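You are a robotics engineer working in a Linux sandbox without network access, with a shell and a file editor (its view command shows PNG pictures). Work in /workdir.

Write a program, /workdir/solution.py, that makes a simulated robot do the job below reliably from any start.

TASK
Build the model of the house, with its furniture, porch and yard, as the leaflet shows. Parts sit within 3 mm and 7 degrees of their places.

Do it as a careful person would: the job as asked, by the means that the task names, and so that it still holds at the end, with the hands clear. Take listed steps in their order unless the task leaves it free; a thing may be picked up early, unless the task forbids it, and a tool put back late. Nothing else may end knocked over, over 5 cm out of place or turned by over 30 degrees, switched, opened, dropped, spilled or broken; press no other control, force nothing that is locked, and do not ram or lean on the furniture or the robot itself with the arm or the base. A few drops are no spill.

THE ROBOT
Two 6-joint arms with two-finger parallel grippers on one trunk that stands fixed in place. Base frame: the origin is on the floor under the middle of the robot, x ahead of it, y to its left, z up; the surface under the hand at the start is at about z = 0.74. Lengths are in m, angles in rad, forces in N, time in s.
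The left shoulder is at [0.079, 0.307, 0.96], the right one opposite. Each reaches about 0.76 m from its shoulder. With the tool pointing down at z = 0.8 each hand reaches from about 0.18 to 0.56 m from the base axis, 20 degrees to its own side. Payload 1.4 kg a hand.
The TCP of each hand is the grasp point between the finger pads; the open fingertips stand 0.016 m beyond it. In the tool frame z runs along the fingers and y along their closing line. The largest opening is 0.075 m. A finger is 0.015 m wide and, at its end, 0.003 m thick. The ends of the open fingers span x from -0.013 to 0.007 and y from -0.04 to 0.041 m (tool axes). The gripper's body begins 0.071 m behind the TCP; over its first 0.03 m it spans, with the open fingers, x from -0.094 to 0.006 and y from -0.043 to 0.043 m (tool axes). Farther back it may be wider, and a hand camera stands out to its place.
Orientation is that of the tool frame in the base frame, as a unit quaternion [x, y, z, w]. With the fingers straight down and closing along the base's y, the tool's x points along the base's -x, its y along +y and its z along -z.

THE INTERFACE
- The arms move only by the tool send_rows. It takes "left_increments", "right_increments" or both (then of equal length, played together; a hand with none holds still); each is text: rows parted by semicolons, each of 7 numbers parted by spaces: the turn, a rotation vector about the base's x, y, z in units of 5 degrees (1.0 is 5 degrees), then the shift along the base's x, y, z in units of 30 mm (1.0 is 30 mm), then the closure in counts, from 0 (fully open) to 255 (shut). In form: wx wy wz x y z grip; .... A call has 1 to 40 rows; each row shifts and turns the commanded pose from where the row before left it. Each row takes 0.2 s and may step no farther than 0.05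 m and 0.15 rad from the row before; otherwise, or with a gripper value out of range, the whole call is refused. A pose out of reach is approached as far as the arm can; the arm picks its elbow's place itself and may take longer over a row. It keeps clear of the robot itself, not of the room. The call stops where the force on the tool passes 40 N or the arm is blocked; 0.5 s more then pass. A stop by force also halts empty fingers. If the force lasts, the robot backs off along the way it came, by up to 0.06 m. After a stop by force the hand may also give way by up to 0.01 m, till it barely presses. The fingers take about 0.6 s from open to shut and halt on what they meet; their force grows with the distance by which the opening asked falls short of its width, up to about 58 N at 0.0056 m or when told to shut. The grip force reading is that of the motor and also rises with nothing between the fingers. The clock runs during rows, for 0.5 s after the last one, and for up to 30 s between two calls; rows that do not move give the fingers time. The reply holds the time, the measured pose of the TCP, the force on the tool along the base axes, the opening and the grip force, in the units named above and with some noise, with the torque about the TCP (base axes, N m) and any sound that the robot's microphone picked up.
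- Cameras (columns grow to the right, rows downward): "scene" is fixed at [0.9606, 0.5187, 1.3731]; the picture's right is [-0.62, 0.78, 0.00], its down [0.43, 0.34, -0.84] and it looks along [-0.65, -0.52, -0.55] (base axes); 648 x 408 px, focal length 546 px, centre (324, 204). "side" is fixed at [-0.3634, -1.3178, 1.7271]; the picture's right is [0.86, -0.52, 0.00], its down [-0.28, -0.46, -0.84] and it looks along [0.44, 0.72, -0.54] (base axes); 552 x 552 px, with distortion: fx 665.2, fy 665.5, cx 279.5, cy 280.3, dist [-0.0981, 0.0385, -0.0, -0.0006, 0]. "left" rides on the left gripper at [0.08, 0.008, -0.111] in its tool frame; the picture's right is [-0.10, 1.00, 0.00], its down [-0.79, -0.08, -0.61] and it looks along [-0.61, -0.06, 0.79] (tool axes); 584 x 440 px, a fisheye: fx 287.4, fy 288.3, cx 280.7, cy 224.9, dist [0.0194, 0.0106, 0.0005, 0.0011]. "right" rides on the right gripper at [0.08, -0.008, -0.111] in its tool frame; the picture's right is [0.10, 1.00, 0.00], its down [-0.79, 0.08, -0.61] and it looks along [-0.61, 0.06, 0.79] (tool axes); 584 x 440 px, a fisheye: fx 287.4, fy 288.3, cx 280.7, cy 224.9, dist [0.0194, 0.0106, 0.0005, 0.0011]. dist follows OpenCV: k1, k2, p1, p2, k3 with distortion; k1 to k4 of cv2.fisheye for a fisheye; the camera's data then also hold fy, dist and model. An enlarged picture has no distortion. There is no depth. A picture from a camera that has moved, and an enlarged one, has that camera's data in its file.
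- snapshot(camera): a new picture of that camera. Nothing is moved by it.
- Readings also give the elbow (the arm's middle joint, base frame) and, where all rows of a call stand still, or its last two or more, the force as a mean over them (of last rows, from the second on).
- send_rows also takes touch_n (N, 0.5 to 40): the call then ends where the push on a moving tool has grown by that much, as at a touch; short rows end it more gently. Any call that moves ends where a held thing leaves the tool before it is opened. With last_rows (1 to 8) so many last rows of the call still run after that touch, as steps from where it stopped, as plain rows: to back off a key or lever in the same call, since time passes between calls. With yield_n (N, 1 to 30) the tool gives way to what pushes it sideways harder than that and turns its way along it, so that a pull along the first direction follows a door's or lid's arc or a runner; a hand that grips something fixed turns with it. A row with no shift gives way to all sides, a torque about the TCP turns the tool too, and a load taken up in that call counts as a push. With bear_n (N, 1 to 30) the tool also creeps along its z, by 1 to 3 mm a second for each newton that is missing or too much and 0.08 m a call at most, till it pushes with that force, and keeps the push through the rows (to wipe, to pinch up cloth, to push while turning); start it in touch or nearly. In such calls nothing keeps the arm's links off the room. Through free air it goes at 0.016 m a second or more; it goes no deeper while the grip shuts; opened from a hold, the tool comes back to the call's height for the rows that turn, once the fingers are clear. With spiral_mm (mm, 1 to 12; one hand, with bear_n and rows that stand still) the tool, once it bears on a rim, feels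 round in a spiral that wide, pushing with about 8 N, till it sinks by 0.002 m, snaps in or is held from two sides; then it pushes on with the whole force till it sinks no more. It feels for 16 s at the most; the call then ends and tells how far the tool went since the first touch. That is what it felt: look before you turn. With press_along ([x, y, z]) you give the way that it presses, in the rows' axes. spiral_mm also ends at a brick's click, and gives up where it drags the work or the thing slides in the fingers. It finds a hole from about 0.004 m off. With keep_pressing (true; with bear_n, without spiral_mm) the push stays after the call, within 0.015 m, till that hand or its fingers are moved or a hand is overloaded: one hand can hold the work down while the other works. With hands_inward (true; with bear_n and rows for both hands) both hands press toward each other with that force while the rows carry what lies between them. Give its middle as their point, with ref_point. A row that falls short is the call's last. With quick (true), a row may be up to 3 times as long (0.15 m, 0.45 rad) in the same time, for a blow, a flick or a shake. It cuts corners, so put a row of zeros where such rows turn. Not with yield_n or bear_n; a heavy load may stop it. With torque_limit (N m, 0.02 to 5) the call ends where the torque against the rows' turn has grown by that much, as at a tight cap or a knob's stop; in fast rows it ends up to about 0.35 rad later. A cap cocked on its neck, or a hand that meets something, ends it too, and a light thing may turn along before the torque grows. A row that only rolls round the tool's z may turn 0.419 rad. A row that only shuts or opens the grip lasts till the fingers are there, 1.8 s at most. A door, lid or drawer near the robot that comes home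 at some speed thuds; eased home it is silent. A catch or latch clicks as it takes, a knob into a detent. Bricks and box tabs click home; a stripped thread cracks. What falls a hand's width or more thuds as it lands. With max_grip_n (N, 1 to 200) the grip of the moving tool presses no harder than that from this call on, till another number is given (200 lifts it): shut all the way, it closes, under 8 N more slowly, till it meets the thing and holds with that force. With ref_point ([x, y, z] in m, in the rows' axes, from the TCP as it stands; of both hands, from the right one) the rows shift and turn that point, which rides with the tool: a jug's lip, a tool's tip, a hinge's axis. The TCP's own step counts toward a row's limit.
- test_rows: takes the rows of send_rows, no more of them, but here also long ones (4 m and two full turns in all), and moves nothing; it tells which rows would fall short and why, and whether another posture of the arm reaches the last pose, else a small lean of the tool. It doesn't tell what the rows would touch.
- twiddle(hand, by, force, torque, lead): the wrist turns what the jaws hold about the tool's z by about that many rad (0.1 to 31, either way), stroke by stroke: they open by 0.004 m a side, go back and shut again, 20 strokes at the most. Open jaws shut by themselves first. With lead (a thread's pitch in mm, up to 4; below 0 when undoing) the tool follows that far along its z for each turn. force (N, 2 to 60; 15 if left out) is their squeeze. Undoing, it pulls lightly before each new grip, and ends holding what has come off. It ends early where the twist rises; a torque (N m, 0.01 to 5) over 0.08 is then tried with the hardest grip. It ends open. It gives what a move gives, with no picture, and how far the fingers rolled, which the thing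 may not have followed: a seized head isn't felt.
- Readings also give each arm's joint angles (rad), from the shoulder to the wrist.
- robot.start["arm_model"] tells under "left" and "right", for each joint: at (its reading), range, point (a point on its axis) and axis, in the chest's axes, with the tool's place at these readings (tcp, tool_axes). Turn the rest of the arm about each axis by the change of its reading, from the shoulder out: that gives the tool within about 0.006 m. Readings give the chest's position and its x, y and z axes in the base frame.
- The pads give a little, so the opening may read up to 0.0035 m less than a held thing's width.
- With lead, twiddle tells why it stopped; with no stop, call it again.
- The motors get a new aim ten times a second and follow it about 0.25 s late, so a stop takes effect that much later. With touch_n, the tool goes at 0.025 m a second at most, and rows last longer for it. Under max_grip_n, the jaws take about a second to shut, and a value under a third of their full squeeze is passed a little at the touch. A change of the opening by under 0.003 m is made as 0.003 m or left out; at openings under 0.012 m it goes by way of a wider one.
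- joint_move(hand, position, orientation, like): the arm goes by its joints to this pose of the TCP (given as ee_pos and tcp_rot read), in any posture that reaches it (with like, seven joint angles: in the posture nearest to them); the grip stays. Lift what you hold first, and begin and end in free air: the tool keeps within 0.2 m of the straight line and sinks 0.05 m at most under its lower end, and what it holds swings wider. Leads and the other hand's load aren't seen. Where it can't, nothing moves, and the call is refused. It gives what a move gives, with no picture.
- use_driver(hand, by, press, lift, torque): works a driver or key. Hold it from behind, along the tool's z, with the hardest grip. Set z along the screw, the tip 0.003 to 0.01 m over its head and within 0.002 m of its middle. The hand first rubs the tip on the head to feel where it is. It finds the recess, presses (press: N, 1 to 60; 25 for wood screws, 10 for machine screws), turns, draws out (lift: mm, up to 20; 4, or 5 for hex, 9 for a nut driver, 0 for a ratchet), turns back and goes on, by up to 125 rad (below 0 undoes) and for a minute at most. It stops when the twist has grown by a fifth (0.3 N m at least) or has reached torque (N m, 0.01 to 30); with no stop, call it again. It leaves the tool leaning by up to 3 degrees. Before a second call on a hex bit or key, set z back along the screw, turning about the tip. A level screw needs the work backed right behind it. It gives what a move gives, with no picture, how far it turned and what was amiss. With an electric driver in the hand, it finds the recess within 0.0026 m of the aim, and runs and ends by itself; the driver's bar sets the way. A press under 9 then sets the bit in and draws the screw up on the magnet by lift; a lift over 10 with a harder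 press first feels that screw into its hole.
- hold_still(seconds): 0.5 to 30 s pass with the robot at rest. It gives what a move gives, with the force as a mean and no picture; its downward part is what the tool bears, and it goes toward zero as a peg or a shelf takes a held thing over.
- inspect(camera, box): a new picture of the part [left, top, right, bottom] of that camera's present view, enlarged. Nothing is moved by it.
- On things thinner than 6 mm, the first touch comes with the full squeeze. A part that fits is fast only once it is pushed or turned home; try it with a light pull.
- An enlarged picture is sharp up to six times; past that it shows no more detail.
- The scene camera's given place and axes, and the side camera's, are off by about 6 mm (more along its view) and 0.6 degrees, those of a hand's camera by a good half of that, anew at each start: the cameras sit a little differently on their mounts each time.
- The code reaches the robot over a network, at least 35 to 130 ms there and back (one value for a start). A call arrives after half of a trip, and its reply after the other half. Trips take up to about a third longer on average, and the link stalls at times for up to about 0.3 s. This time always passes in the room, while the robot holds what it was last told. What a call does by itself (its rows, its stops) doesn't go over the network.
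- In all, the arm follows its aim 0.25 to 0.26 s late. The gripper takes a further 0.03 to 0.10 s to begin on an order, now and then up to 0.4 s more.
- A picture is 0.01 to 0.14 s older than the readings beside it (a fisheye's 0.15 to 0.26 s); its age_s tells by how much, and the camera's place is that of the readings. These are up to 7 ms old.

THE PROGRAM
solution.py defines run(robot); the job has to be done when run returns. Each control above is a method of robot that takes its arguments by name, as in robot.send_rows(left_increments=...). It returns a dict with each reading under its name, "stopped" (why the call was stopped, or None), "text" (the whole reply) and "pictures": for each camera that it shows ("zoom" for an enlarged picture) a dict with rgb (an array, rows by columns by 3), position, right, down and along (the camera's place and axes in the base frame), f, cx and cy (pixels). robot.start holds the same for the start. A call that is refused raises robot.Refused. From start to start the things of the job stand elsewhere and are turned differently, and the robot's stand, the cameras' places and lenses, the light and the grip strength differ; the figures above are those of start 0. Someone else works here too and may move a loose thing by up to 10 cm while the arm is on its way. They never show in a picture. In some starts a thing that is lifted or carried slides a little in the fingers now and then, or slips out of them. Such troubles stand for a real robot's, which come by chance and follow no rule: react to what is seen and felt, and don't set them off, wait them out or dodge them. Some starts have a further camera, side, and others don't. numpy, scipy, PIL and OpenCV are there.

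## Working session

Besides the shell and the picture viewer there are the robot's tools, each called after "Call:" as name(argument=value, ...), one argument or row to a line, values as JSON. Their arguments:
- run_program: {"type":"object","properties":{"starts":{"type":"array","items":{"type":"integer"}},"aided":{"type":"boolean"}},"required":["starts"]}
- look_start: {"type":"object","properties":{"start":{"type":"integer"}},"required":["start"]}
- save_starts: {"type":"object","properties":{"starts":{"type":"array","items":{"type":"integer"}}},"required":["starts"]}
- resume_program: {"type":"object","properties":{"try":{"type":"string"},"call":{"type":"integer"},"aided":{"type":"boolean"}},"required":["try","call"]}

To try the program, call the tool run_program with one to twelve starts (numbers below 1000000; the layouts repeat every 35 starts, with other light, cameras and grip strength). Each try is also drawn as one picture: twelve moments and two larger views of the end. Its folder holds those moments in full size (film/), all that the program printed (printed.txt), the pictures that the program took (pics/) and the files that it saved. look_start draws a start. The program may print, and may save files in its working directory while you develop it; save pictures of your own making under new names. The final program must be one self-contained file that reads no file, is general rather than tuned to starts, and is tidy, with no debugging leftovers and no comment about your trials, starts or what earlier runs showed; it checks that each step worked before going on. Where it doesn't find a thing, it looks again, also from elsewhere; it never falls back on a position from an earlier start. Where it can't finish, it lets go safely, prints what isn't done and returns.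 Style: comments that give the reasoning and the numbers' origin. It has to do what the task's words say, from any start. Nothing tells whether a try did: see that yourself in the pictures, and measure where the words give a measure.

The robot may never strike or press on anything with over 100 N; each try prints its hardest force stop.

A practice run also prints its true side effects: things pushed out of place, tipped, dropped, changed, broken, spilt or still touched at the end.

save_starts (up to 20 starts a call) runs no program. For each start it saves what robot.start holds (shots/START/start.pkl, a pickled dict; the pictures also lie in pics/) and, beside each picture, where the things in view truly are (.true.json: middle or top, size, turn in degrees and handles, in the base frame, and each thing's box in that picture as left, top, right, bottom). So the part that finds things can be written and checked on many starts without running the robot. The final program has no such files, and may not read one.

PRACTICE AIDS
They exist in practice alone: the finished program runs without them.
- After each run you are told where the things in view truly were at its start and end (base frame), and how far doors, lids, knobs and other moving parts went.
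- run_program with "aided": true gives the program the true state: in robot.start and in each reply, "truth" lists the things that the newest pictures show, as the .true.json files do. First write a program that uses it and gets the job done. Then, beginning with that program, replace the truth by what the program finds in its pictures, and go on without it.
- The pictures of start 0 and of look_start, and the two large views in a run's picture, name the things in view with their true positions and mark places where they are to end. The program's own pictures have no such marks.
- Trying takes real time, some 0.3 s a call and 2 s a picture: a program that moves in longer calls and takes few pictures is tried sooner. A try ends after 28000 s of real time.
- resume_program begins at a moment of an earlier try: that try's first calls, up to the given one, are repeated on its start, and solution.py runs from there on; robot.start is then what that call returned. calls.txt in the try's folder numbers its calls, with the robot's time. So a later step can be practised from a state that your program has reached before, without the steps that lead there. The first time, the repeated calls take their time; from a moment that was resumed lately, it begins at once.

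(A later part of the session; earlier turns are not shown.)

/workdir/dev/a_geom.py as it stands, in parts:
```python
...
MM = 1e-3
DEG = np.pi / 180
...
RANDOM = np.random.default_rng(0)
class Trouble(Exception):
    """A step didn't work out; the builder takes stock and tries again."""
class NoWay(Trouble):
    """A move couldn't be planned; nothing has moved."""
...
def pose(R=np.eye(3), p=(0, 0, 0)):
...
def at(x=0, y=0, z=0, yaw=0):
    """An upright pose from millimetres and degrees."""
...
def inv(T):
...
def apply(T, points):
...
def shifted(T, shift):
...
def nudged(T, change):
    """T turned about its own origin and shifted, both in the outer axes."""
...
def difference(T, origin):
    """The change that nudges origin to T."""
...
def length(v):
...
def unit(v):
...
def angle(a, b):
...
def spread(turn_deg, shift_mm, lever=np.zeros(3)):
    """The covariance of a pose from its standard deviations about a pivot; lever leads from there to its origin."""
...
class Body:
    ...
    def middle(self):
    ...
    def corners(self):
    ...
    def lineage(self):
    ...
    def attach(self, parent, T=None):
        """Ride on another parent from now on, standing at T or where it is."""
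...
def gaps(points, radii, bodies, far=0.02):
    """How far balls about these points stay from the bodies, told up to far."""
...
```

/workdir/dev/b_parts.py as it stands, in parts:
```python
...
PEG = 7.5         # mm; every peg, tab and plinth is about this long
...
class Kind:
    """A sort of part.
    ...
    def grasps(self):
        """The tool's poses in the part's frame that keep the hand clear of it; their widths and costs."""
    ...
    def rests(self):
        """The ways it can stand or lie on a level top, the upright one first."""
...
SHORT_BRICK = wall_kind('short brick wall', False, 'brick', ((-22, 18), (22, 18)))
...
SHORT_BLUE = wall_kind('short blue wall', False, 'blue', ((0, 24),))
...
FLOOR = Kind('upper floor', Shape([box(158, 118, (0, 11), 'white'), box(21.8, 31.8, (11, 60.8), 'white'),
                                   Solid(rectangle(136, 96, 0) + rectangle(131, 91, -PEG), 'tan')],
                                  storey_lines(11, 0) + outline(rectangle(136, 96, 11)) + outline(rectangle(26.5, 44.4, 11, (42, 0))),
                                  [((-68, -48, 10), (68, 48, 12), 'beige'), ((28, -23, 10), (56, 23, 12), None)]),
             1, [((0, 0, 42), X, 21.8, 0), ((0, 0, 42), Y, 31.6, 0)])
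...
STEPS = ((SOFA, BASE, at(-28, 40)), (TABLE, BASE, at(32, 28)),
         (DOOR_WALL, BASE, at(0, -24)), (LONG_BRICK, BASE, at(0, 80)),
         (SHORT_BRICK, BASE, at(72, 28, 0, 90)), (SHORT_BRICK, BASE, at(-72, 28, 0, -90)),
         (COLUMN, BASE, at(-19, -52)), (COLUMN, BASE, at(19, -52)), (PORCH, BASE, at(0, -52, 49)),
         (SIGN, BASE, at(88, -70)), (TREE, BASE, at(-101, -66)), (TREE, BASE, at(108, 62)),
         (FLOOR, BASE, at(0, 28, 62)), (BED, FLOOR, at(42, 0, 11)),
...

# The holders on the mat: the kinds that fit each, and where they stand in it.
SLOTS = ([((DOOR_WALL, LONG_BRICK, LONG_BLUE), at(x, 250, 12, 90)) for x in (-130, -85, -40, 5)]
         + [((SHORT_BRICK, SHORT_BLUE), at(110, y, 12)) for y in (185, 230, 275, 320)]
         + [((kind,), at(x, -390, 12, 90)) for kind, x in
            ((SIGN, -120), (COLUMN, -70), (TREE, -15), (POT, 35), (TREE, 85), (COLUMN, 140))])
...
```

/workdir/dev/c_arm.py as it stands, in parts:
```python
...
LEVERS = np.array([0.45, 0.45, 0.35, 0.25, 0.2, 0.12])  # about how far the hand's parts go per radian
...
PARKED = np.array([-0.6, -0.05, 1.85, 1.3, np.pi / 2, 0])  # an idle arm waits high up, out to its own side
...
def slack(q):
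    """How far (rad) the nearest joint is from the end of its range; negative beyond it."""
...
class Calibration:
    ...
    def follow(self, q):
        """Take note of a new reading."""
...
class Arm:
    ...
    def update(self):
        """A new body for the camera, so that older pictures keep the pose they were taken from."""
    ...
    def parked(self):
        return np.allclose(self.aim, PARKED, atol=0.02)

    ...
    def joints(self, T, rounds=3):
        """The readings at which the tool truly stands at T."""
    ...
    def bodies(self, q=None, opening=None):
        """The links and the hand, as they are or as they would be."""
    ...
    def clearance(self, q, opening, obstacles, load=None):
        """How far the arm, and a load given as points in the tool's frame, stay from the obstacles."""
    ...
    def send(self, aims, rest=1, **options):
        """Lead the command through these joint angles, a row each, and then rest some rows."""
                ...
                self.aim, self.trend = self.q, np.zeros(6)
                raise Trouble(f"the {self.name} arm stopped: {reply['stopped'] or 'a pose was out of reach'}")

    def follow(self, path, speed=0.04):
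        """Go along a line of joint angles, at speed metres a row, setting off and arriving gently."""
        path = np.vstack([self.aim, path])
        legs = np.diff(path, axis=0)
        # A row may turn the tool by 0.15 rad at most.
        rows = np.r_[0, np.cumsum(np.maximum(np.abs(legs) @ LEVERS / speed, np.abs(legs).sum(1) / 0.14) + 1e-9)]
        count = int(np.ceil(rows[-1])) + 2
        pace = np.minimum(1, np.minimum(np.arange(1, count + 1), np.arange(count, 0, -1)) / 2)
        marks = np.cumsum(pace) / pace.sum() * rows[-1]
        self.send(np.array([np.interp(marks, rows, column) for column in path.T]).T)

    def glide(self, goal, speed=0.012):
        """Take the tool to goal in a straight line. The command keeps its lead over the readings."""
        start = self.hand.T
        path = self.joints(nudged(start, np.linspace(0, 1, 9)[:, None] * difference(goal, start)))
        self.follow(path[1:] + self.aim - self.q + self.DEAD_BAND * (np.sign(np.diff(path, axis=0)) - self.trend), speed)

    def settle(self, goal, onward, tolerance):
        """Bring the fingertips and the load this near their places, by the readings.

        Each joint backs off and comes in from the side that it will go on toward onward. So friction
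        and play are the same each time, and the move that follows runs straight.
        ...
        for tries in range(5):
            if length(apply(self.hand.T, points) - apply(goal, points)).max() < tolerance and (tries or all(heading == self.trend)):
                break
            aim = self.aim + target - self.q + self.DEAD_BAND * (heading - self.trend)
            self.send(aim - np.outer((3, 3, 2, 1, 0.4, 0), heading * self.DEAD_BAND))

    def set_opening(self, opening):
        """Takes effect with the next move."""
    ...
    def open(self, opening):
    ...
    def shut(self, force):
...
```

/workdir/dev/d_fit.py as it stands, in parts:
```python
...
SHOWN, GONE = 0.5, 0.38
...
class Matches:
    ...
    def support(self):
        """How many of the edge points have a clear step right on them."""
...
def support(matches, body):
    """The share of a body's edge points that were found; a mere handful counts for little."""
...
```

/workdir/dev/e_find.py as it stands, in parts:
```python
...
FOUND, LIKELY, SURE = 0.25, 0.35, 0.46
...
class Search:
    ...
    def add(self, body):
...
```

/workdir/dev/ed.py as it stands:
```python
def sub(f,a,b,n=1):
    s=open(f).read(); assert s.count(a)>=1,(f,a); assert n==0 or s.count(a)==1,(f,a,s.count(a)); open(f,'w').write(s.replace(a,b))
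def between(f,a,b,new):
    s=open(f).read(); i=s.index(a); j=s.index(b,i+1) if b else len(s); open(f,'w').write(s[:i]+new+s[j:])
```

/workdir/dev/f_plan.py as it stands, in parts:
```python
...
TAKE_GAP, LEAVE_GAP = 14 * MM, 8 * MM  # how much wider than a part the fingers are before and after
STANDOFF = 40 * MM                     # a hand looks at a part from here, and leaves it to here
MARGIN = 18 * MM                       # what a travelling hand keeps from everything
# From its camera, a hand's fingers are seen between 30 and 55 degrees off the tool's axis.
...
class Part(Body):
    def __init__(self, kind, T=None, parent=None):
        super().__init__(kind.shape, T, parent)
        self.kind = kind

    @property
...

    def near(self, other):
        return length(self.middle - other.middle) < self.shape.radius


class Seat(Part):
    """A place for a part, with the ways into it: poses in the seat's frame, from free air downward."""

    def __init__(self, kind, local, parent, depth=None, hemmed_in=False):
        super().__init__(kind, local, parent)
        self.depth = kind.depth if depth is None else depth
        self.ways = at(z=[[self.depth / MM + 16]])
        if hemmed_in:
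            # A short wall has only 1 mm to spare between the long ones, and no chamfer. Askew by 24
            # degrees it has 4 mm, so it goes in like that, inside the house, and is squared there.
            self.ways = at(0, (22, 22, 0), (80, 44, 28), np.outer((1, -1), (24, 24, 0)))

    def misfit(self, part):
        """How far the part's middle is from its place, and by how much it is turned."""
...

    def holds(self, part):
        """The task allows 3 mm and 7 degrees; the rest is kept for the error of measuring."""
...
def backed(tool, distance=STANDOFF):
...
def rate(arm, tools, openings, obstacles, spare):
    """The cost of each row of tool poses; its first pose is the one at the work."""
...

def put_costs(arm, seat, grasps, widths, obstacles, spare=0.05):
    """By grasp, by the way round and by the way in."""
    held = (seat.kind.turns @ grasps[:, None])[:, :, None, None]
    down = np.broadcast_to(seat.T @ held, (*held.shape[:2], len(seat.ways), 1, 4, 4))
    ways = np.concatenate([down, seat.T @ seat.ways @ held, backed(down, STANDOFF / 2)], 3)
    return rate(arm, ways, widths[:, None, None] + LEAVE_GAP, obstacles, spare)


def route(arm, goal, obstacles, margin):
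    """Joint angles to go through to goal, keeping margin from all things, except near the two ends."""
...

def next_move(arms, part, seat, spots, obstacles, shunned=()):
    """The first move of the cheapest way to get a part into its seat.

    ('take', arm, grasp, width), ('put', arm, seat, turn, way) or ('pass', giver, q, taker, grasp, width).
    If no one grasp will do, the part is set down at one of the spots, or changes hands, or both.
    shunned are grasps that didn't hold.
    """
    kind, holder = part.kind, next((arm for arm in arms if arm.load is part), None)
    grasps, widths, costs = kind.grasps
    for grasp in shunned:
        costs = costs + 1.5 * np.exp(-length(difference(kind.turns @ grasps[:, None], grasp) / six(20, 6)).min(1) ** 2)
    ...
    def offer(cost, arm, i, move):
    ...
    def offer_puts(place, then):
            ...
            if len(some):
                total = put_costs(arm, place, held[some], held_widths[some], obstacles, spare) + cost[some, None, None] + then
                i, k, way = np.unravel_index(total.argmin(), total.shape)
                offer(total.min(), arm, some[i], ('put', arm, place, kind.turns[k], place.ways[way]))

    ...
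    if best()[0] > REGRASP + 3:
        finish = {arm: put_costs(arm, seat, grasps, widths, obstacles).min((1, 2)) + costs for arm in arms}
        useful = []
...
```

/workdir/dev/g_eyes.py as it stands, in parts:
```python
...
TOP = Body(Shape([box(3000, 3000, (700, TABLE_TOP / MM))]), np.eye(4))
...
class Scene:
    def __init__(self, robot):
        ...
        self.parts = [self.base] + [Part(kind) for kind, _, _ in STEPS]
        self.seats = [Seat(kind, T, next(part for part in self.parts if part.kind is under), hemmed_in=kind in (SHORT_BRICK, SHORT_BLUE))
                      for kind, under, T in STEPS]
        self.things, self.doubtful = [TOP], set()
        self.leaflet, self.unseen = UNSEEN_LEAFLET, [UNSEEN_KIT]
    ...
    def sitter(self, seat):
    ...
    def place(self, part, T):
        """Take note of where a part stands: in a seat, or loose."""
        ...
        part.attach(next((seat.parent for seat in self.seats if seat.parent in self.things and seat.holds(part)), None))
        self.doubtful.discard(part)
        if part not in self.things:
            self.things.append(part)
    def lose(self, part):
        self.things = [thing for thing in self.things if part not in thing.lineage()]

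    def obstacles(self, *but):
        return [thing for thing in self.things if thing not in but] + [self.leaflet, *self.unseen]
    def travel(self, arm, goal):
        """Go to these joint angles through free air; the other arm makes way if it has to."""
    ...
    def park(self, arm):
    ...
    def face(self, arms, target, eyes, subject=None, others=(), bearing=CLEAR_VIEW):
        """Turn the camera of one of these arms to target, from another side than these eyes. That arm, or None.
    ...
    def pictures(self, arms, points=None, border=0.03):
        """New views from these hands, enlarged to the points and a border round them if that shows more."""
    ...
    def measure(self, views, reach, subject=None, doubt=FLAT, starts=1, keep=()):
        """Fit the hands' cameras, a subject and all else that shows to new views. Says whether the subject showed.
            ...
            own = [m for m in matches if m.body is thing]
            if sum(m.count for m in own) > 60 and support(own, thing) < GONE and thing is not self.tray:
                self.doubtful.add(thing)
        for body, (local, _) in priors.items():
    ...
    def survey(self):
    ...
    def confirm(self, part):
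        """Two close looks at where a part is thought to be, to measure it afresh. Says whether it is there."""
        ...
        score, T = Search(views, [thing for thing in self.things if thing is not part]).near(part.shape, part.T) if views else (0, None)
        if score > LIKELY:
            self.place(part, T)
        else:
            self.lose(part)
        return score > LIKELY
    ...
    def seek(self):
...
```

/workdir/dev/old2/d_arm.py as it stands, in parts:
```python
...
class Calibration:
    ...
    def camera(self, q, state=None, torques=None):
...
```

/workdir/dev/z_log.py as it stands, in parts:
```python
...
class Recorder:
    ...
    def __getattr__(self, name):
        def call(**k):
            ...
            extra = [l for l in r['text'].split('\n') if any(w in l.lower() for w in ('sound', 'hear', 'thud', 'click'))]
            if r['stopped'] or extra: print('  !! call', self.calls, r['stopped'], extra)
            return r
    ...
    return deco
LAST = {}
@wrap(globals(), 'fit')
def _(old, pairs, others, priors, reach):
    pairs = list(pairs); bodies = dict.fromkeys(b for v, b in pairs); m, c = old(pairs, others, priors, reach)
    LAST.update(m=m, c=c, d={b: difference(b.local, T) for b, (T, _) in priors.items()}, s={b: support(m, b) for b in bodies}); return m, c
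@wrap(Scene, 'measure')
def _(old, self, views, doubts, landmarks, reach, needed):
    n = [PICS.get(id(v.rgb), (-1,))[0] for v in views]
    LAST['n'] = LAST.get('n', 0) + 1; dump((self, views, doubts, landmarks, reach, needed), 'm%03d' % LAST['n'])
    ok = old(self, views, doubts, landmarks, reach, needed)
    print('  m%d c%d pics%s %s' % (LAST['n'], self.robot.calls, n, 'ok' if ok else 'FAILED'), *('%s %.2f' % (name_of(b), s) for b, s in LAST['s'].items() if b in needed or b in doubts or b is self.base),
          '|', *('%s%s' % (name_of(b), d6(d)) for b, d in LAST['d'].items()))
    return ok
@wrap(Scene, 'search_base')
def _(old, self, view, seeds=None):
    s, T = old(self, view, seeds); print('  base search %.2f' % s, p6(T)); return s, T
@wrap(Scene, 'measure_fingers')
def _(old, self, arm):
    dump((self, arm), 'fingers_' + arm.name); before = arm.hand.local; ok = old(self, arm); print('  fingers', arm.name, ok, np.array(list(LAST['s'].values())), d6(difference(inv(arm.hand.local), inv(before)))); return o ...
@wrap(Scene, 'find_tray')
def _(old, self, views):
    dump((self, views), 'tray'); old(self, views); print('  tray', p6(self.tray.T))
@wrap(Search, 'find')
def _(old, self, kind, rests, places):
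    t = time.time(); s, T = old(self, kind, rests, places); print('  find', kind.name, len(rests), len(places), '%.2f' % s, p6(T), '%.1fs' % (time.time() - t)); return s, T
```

```bash
cd /workdir/dev; cat > /tmp/e.py <<'E'
exec(open('ed.py').read())
f='c_arm.py'
between(f,"    def follow(self, path, speed","    def settle(",'''    def follow(self, path, speed=0.04):
        """Go along a line of joint readings, at speed metres a row, setting off and arriving gently.

        The command keeps its lead over the readings; friction's share of that flips where a joint turns back.
        """
        headings = np.sign(np.diff([self.q, *path], axis=0))
        path = np.vstack([self.aim, path + self.aim - self.q + self.DEAD_BAND * (headings - self.trend)])
        legs = np.diff(path, axis=0)
        # A row may turn the tool by 0.15 rad at most.
        rows = np.r_[0, np.cumsum(np.maximum(np.abs(legs) @ LEVERS / speed, np.abs(legs).sum(1) / 0.14) + 1e-9)]
        count = int(np.ceil(rows[-1])) + 2
        pace = np.minimum(1, np.minimum(np.arange(1, count + 1), np.arange(count, 0, -1)) / 2)
        marks = np.cumsum(pace) / pace.sum() * rows[-1]
        self.send(np.array([np.interp(marks, rows, column) for column in path.T]).T)

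    def glide(self, goal, speed=0.012):
        """Take the tool to goal in a straight line."""
        start = self.hand.T
        self.follow(self.joints(nudged(start, np.linspace(0, 1, 9)[1:, None] * difference(goal, start))), speed)

''')
sub(f,"np.allclose(self.aim, PARKED, atol=0.02)","np.allclose(self.q, PARKED, atol=0.06)")
sub(f,'''was out of reach'}")
''','''was out of reach'}")
''')
f='f_plan.py'
between(f,"class Seat(Part):","    def misfit",'''class Seat(Part):
    """A place for a part. Its gates are the heights at which the part has to be threaded on its way down."""

    def __init__(self, kind, local, parent, gates=None):
        super().__init__(kind, local, parent)
        self.gates = gates or (kind.depth,)

    def above(self, height):
        return self.T @ pose(p=Z * height)

''')
between(f,"def put_costs","def route",'''def put_costs(arm, seat, grasps, widths, obstacles, spare=0.05):
    """By grasp and by the way round."""
    held = seat.kind.turns @ grasps[:, None]
    ways = np.stack([seat.T @ held, seat.above(seat.gates[0] + OVERHEAD) @ held, backed(seat.T @ held, STANDOFF / 2)], 2)
    return rate(arm, ways, widths[:, None] + LEAVE_GAP, obstacles, spare)


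''')
sub(f,"MARGIN = 18 * MM ","OVERHEAD = 16 * MM                     # a part arrives this far above where it could touch its seat\nMARGIN = 18 * MM ")
sub(f,"('put', arm, seat, turn, way)","('put', arm, seat, turn)")
sub(f,'''cost[some, None, None] + then
                i, k, way = np.unravel_index(total.argmin(), total.shape)
                offer(total.min(), arm, some[i], ('put', arm, place, kind.turns[k], place.ways[way]))''','''cost[some, None] + then
                i, k = np.unravel_index(total.argmin(), total.shape)
                offer(total.min(), arm, some[i], ('put', arm, place, kind.turns[k]))''')
sub(f,".min((1, 2))",".min(1)",0)
sub(f,"        self.kind = kind\n","        self.kind, self.shunned, self.alarm = kind, [], GONE\n")
sub(f,"def next_move(arms, part, seat, spots, obstacles, shunned=()):","def next_move(arms, part, seat, spots, obstacles):")
sub(f,"    shunned are grasps that didn't hold.\n","")
sub(f,"for grasp in shunned:","for grasp in part.shunned:")
f='g_eyes.py'
sub(f,''', hemmed_in=kind in (SHORT_BRICK, SHORT_BLUE))
                      for kind, under, T in STEPS]''',''', GATES.get(kind)) for kind, under, T in STEPS]''')
sub(f,"self.doubtful = [TOP], set()","self.doubtful = [TOP], {}")
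sub(f,"        self.doubtful.discard(part)\n","        self.doubtful.pop(part, None)\n")
sub(f,'''support(own, thing) < GONE and thing is not self.tray:
                self.doubtful.add(thing)''','''support(own, thing) < thing.alarm and thing is not self.tray:
                self.doubtful[thing] = support(own, thing)''')
sub(f,"if part not in thing.lineage()]\n","if part not in thing.lineage()]\n        self.doubtful = {thing: shown for thing, shown in self.doubtful.items() if thing in self.things}\n")
sub(f,'''        if score > LIKELY:
            self.place(part, T)''','''        if score > LIKELY:
            if part in self.doubtful and length(apply(T, part.shape.corners) - part.corners).max() < 2 * MM:
                part.alarm = min(part.alarm, self.doubtful[part] - 0.03)  # a false alarm: this part just shows poorly
            self.place(part, T)''')
f='b_parts.py'
sub(f,"# The holders on the mat","# A short wall goes down between the long ones before its tab comes to the slot.\nGATES = dict.fromkeys((SHORT_BRICK, SHORT_BLUE), (62 * MM, PEG * MM))\n\n# The holders on the mat")
E
python3 /tmp/e.py
cat > h_build.py <<'E'


# ----------------------------------------------------------------------------------------------
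# Building: one move at a time, each chosen from how things stand now, and each checked.
# ----------------------------------------------------------------------------------------------

GRIP = 35          # N
HOVER = 2.5 * MM   # a part is lined up this far above each gate
ALIGNED = 0.8 * MM  # the holes leave a peg 1 to 1.25 mm on each side
SEATING = 2 * MM   # how far the command goes on below the seat: about 4 N on these soft joints


class Builder(Scene):
    def spots(self, part):
        """Places to set a part down upright: free holders that fit it, and level room that no seat needs."""
        kind, others = part.kind, self.obstacles(part)
        spots = [Seat(kind, T, self.tray) for kinds, T in SLOTS if kind in kinds]
        spots = [spot for spot in spots if gaps(spot.corners + Z * kind.depth, 0, [o for o in others if o is not self.tray]).min() > 3 * MM]
        tops = [(self.base, 130, 100, 0), (self.tray, 175, 450, 0)]
        tops += [(floor, 66, 46, 11) for floor in self.things if floor.shape is FLOOR.shape and floor.parent is self.base]
        for top, x, y, z in tops if kind.stands else ():
            local = at(RANDOM.uniform(-x, x, 2000), RANDOM.uniform(-y, y, 2000), z, RANDOM.uniform(0, 360, 2000)) @ kind.rests[0]
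            local = local[(np.abs(apply(local, kind.shape.corners)[..., :2]) < (x * MM, y * MM)).all((1, 2))][:600]
            skin = apply(top.T @ local, kind.shape.skin(8 * MM))
            holes = [seat for seat in self.seats if seat.parent is top and seat.T[2, 3] < top.T[2, 3] + (z + 1) * MM]
            free = ((gaps(skin + Z * 3 * MM, 0, [top]).min(1) > 2.5 * MM) & (gaps(skin, 0, holes).min(1) > 0)
                    & (gaps(skin, 0, [o for o in others if o not in (top, TOP, self.tray)]).min(1) > 6 * MM))
            spots += [Seat(kind, T, top, (0,)) for T in local[free][:60]]
        # Both hands reach best straight ahead of the robot.
        return sorted(spots, key=lambda spot: length(spot.middle[:2] - (0.36, 0)) + 0.15 * RANDOM.random())

    def retreat(self, arm):
        """Draw the open fingers off what they are round, the way that gets them clearest."""
        start, obstacles = arm.hand.T, self.obstacles() + (arm.other.bodies() if arm.other.load else [])
        along = start[:3, 2]
        shifts = np.array([unit(-along + aside) * distance for distance in (0.045, 0.03, 0.02)
                           for aside in (0, 0.6 * Z, 0.5 * start[:3, 0], -0.5 * start[:3, 0], 1.5 * start[:3, 0], -1.5 * start[:3, 0])])
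        q = arm.joints(shifted(start, shifts[:, None] * np.linspace(0.2, 1, 5)[:, None]))
        room = arm.clearance(q.reshape(-1, 6), arm.opening, obstacles).reshape(len(q), -1)
        worth = 3 * room.min(1) + room[:, -1].clip(None, 0.015) + 0.005 * (unit(shifts) @ -along) + slack(q).min(1).clip(None, 0)
        arm.glide(shifted(start, shifts[worth.argmax()]))

    def release(self, arm):
        arm.load = None
        arm.open(arm.opening + MM + LEAVE_GAP)
        self.retreat(arm)

    def take(self, arm, part, grasp, width):
        """Pick a part up, or take it from the other hand."""
        giver, planned = arm.other if arm.other.load is part else None, part.T
        arm.set_opening(width + TAKE_GAP)
        self.travel(arm, arm.joints(backed(planned @ grasp)))
        # It may have been moved while the arm was on its way, and so may its neighbours.
        views = self.pictures(self.arms if giver else [arm])
        doubt = self.in_hand(part, 1) if giver else spread(2.5, (3, 3, 1.5), planned[:3, 3] - part.middle)
        if not self.measure(views, 4 * MM, part, doubt, 8) and part is not self.vouched:
            self.doubtful[part] = 1
        self.vouched = None
        if not giver and any(thing.near(part, 0.1) and not thing.parent for thing in self.doubtful):
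            raise Trouble(f'things are not as they were round the {part.kind.name}')
        goal = part.T @ grasp
        if np.isinf(rate(arm, goal[None, None], width + TAKE_GAP, self.obstacles(part), 0)):
            raise NoWay(f'the {part.kind.name} needs another grasp')
        arm.glide(backed(goal, STANDOFF - 5 * MM))
        arm.glide(goal)
        for _ in range(2):
            if length(apply(arm.hand.T, Z * Kind.PINCH) - apply(goal, Z * Kind.PINCH)) > 1.2 * MM:
                arm.glide(goal)
        arm.shut(GRIP)
        # The pads give, so the opening reads a little short.
        if not -3.5 * MM < arm.opening - width < 2 * MM:
            part.shunned.append(grasp)
            self.doubtful[part] = 1
            arm.open(max(width + TAKE_GAP, arm.opening + LEAVE_GAP))
            self.retreat(arm)
            raise Trouble(f'the fingers missed the {part.kind.name}')
        arm.load, part.parent, part.local = part, arm.hand, inv(grasp)
        if giver:
            self.release(giver)
        else:
            arm.glide(shifted(arm.hand.T, Z * (part.kind.depth + 12 * MM)), 0.006)

    @staticmethod
    def in_hand(part, size):
        """How a part may sit in the fingers: the pads fix it but for a slide and a turn between them."""
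        return spread(size * np.array([1.5, 6, 1.5]), size * np.array([2.5, 0.7, 2.5]), part.local[:3, 3] - Z * Kind.PINCH)

    def put(self, arm, seat, turn):
        """Lower the held part into a seat, watched by both hands' cameras, and let go."""
        part = arm.load

        def tool(height):
            return seat.above(height) @ turn @ inv(part.local)

        def look(height):
            """Measure the part; how far its corners are from where they should be at this height."""
            views = self.pictures(watchers, np.vstack([part.corners, apply(seat.T, part.shape.corners[part.shape.corners[:, 2] <= 0])]), 0.03)
            if not any(self.measure(views, reach * MM, part, self.in_hand(part, size), starts, [seat.parent])
                       for size, starts, reach in ((0.3, 1, 2), (1, 12, 4), (2.5, 40, 6))[first:]):
                raise Trouble(f'the {part.kind.name} does not show in the {arm.name} hand')
            return part.corners - apply(seat.above(height) @ turn, part.shape.corners)

        top = seat.gates[0] + OVERHEAD
        self.travel(arm, arm.joints(tool(top)))
        swept = [body for height in (top, 0) for body in arm.bodies(arm.joints(tool(height)), arm.opening + LEAVE_GAP)]
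        watchers = [arm] + [arm.other] * bool(self.face([arm.other], seat.middle, [arm.camera.T], seat, swept))
        first = 1
        look(top)
        first = 0
        if np.isinf(rate(arm, np.array([[tool(0), tool(top)]]), arm.opening + LEAVE_GAP, self.obstacles(part), 0)):
            raise NoWay(f'the {part.kind.name} sits askew in the fingers')
        for gate, below in zip(seat.gates, (*seat.gates[1:], None)):
            arm.glide(tool(gate + HOVER))
            for _ in range(4):
                arm.settle(tool(gate + HOVER), tool(gate - 0.01), 0.5 * MM, gate == seat.gates[0])
                if length(look(gate + HOVER)[:, :2]).max() < ALIGNED:
                    break
            depth = gate - 5 * MM if below else 0
            arm.glide(tool(depth - SEATING * (not below)), 0.003)
            if look(depth)[:, 2].max() > 2 * MM:
                arm.glide(tool(top))
                raise Trouble(f'the {part.kind.name} did not go in')
        self.place(part, part.T)
        self.release(arm)
        views = self.pictures(watchers, part.corners, 0.03)
        shown = self.measure(views, 3 * MM, part, spread(3, 1.5), 6, [seat.parent])
        self.place(part, part.T)
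        if not shown or not seat.holds(part):
            self.doubtful[part] = 1

    def advance(self, seat):
        """One move toward filling a seat."""
        held = [arm.load for arm in self.arms if arm.load]
        loose = [part for part in self.parts if part.kind is seat.kind and part in self.things and not any(map(lambda s: self.sitter(s) is part, self.seats))]
        part = min(held or loose, key=lambda part: length(part.middle - seat.middle))
        action, arm, *rest = next_move(self.arms, part, seat, lambda: self.spots(part), self.obstacles(part))
        if action == 'take':
            self.take(arm, part, *rest)
        elif action == 'put':
            self.put(arm, *rest)
        else:
            self.travel(arm, rest[0])
            self.take(rest[1], part, *rest[2:])

    def check_hands(self):
        """After a trouble: is each load still there?"""
        for arm in self.arms:
            if arm.load:
                arm.send([arm.aim], rest=3)
                if arm.opening < 3 * MM:
                    part, arm.load = arm.load, None
                    part.attach(None)
                    self.lose(part)

    def step(self):
        """Says whether there is more to do."""
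        held = [arm.load for arm in self.arms if arm.load]
        if not held:
            if self.doubtful:
                part = max(self.doubtful, key=lambda part: part.shape.radius)
                self.vouched = part if self.confirm(part) else None
                return True
            if self.missing:
                self.seek()
                if self.missing:
                    raise Trouble('not found: ' + ', '.join(part.kind.name for part in self.missing))
        empty = [seat for seat in self.seats if not self.sitter(seat) and (not held or seat.kind is held[0].kind)]
        if empty:
            self.advance(empty[0])
        return bool(empty)

    def build(self):
        self.vouched, troubles = None, 0
        while troubles < 12:
            try:
                self.check_hands() if troubles else None
                if not self.step():
                    break
            except Trouble as trouble:
                troubles += 1
                print(trouble)
        for arm in self.arms:
            self.park(arm)
E
cat > /tmp/e.py <<'E'
exec(open('ed.py').read())
sub('f_plan.py','''    def near(self, other):
        return length(self.middle - other.middle) < self.shape.radius''','''    def near(self, other, margin=0):
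        return length(self.middle - other.middle) < self.shape.radius + margin''')
sub('c_arm.py',"def settle(self, goal, onward, tolerance):","def settle(self, goal, onward, tolerance, free=True):")
sub('c_arm.py','''(tries or all(heading == self.trend)):
                break
''','''(tries or not free or all(heading == self.trend)):
                break
            if not free:
                self.glide(goal)
                continue
''')
f='z_log.py'
between(f,"LAST = {}",None,'''LAST = {}
SHORT = print
LOG = None
def print(*a, **k):
    if LOG: SHORT(*a, file=LOG, flush=True)
    else: SHORT(*a)
def both(*a): SHORT(*a); LOG and print(*a)
@wrap(globals(), 'fit')
def _(old, pairs, others, priors, reach):
    pairs = list(pairs); bodies = dict.fromkeys(b for v, b in pairs); m, c = old(pairs, others, priors, reach)
    LAST.update(m=m, c=c, d={b: difference(b.local, T) for b, (T, _) in priors.items()}, s={b: support(m, b) for b in bodies}, k={b: sum(x.count for x in m if x.body is b) for b in bodies}); return m, c
def calls(self): return getattr(self.robot, 'calls', 0)
@wrap(Scene, 'measure')
def _(old, self, views, reach, subject=None, *a):
    n = [PICS.get(id(v.rgb), (-1,))[0] for v in views]; t = time.time(); before = set(self.doubtful)
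    LAST['n'] = LAST.get('n', 0) + 1
    if LOG: dump((self, (views, reach, subject, *a)), 'm%03d' % LAST['n'])
    ok = old(self, views, reach, subject, *a)
    print('  m%d c%d p%s %s %.1fs' % (LAST['n'], calls(self), n, 'ok' if ok else 'FAILED', time.time() - t), *('%s %.2f/%d' % (name_of(b), s, LAST['k'][b]) for b, s in LAST['s'].items() if b is subject or (b is self.base and s) or (LAST['k'][b] > 60 and s < .48)),
          '|', *('%s%s' % (name_of(b), d6(d)) for b, d in LAST['d'].items() if b is subject or b.shape is None), *(['DOUBT'] + [name_of(b) for b in set(self.doubtful) - before] if set(self.doubtful) - before else []))
    return ok
@wrap(Scene, 'search_base')
def _(old, self, view, seeds=None):
    s, T = old(self, view, seeds); print('  base search %.2f' % s, p6(T)); return s, T
@wrap(Scene, 'measure_fingers')
def _(old, self, arm):
    before = arm.hand.local; old(self, arm); print('  fingers', arm.name, np.array(list(LAST['s'].values())), d6(difference(inv(arm.hand.local), inv(before))))
@wrap(Scene, 'find_tray')
def _(old, self, views):
    old(self, views); print('  tray', p6(self.tray.T))
@wrap(Scene, 'find_missing')
def _(old, self, *a):
    if LOG: LAST['f'] = LAST.get('f', 0) + 1; dump((self, a), 'find%d' % LAST['f'])
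    print(' find_missing', LAST.get('f'), *map(name_of, self.missing)); old(self, *a); print(' still missing', *map(name_of, self.missing))
@wrap(Search, 'find')
def _(old, self, kind, rests, places):
    t = time.time(); s, T = old(self, kind, rests, places); print('  find', kind.name, len(rests), len(places), '%.2f' % s, p6(T), '%.1fs' % (time.time() - t)); return s, T
@wrap(Search, 'near')
def _(old, self, shape, T0):
    t = time.time(); s, T = old(self, shape, T0); print('  near %.2f' % s, p6(T), d6(difference(T, T0)), '%.1fs' % (time.time() - t)); return s, T
@wrap(Scene, 'confirm')
def _(old, self, part):
    print(' confirm', name_of(part), p6(part.T)); LAST['confirms'] = LAST.get('confirms', 0) + 1; return old(self, part)
def err(arm, goal): return d6(difference(arm.hand.T @ pose(p=Z * .009), goal @ pose(p=Z * .009)))
@wrap(Arm, 'glide')
def _(old, self, goal, *a):
    d = length(goal[:3, 3] - self.hand.T[:3, 3]) / MM; old(self, goal, *a); print('   glide c%d %.0f' % (calls(self), d), err(self, goal), 'lead', (self.aim - self.q) * 1e3, 'F', np.round(self.robot.last[self.name + '_ft_force']))
@wrap(Arm, 'settle')
def _(old, self, goal, *a):
    n = calls(self); old(self, goal, *a); print('   settle %d' % (calls(self) - n), err(self, goal))
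@wrap(Arm, 'send')
def _(old, self, aims, *a, **k):
    old(self, aims, *a, **k); LAST.setdefault('sends', []).append((self.name, np.array(aims), self.q, self.trend, bool(self.load), calls(self)))
@wrap(Arm, 'shut')
def _(old, self, force):
    T = self.hand.T; old(self, force); print('   shut %.1f' % (self.opening / MM), self.robot.last[self.name + '_grip_force'], err(self, T))
@wrap(Scene, 'travel')
def _(old, self, arm, goal):
    n, t = calls(self), time.time(); old(self, arm, goal); print('   travel', arm.name, calls(self) - n, '%.1fs' % (time.time() - t), err(arm, arm.tool(goal)))
@wrap(Builder, 'take')
def _(old, self, arm, part, grasp, width):
    print(' TAKE c%d' % calls(self), arm.name, name_of(part), p6(part.T), 'width %.1f lean %.0f' % (width / MM, angle((part.T @ grasp)[:3, 2], -Z) / DEG), (apply(grasp, Z * .009) / MM).round()); old(self, arm, part, grasp, width)
@wrap(Builder, 'put')
def _(old, self, arm, seat, turn):
    part = arm.load; print(' PUT c%d' % calls(self), arm.name, name_of(part), 'seat' if seat in self.seats else 'SPOT', p6(seat.T), 'lean %.0f' % (angle((seat.T @ turn @ inv(part.local))[:3, 2], -Z) / DEG)); LAST['seat'] = seat, turn, part
    try: old(self, arm, seat, turn)
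    finally: LAST['seat'] = None
    print('  result', d6(difference(inv(seat.T) @ part.T, turn)), 'misfit %.1f %.1f' % tuple(np.divide(seat.misfit(part), (MM, DEG))))
@wrap(Scene, 'measure')
def _(old, self, *a):
    ok = old(self, *a)
    if LAST.get('seat'): seat, turn, part = LAST['seat']; print('     rel', d6(difference(inv(seat.T) @ part.T, turn)))
    return ok
@wrap(Builder, 'step')
def _(old, self):
    if LOG: dump(self, 's%04d' % calls(self))
    print('STEP c%d t%.0f' % (calls(self), time.time() - LAST.get('t0', 0)))
    if LAST.get('until') and LAST['until'](self): return False
    try: return old(self)
    except Trouble as e: both('TROUBLE c%d' % calls(self), e); raise
''')
sub(f,"            if r['stopped'] or extra: print(","            if r['stopped'] or extra: both(")
E
python3 /tmp/e.py
cat > z_run.py <<'E'
RESUME = None
def run(robot):
    global LOG
    robot = Recorder(robot); LAST['t0'] = time.time(); LOG = open('log.txt', 'w')
    LAST['until'] = lambda b: b.sitter(b.seats[3])
    try:
        if RESUME:
            b = load(RESUME[0], 's%04d' % RESUME[1], robot); robot.calls = RESUME[1]
        else:
            b = Builder(robot); b.survey()
        b.build()
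        both('seated', sum(bool(b.sitter(s)) for s in b.seats), 'worst', np.max([np.divide(s.misfit(b.sitter(s)), (MM, DEG)) for s in b.seats if b.sitter(s)] + [(0, 0)], 0).round(1), 'confirms', LAST.get('confirms', 0))
    except Exception: both(traceback.format_exc())
    pickle.dump((robot.moves, LAST.get('sends')), open('rec/moves.pkl', 'wb')); both('time %.0f calls %d' % (time.time() - LAST['t0'], robot.calls))
E
./mk
```

```text
(no output)
```

Call:
run_program(
  starts=[0],
)

```text
start 0: the program ran to its end; ended at 457 s after 162 calls; force stops 0; side effects: none; picture: runs/015_start0/film.png
truly, at the start (base frame, m): model lawn base middle [0.345, -0.031, 0.76], turned -94.0 degrees; brick doorway wall middle [0.245, 0.2, 0.788], turned -90.0 degrees; long brick wall middle [0.335, 0.2, 0.788], turned -90.0 degrees; short brick wall middle [0.44, 0.135, 0.788], turned 0.0 degrees; short brick wall middle [0.44, 0.225, 0.788], turned 0.0 degrees; long blue wall middle [0.2, 0.2, 0.788], turned -90.0 degrees; long blue wall middle [0.29, 0.2, 0.788], turned -90.0 degrees; short blue wall middle [0.44, 0.18, 0.788], turned 0.0 degrees; short blue wall middle [0.44, 0.27, 0.788], turned 0.0 degrees; tiny dining table middle [0.215, 0.335, 0.764], turned -90.0 degrees; tiny sofa middle [0.314, 0.432, 0.755], turned 177.0 degrees; tiny bed middle [0.295, 0.365, 0.764], turned 99.0 degrees; porch column middle [0.47, -0.44, 0.785], turned -90.0 degrees; porch column middle [0.26, -0.44, 0.785], turned -90.0 degrees; porch roof middle [0.432, 0.313, 0.761], turned -170.0 degrees; model tree middle [0.315, -0.44, 0.786], turned -90.0 degrees
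truly, at the end (base frame, m): model lawn base middle [0.345, -0.031, 0.76], turned -94.0 degrees; brick doorway wall middle [0.245, 0.2, 0.788], turned -90.0 degrees; long brick wall middle [0.335, 0.2, 0.788], turned -90.0 degrees; short brick wall middle [0.44, 0.135, 0.788], turned 0.0 degrees; short brick wall middle [0.44, 0.225, 0.788], turned 0.0 degrees; long blue wall middle [0.2, 0.2, 0.788], turned -90.0 degrees; long blue wall middle [0.29, 0.2, 0.788], turned -90.0 degrees; short blue wall middle [0.44, 0.18, 0.788], turned 0.0 degrees; short blue wall middle [0.44, 0.27, 0.788], turned 0.0 degrees; tiny dining table middle [0.215, 0.335, 0.764], turned -90.0 degrees; tiny sofa middle [0.387, -0.006, 0.778], turned -93.0 degrees; tiny bed middle [0.295, 0.365, 0.764], turned 99.0 degrees; porch column middle [0.47, -0.44, 0.785], turned -90.0 degrees; porch column middle [0.26, -0.44, 0.785], turned -90.0 degrees; porch roof middle [0.432, 0.313, 0.761], turned -170.0 degrees; model tree middle [0.315, -0.44, 0.786], turned -90.0 degrees
TROUBLE c82 the sofa sits askew in the fingers
TROUBLE c129 the sofa did not go in
TROUBLE c161 the table needs another grasp
TROUBLE c161 no grasp brings the table to its place
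TROUBLE c161 no grasp brings the table to its place
TROUBLE c161 no grasp brings the table to its place
TROUBLE c161 no grasp brings the table to its place
TROUBLE c161 no grasp brings the table to its place
TROUBLE c161 no grasp brings the table to its place
TROUBLE c161 no grasp brings the table to its place
TROUBLE c161 no grasp brings the table to its place
TROUBLE c161 no grasp brings the table to its place
seated 1 worst [0.3 0.4] confirms 1
time 406 calls 162
```

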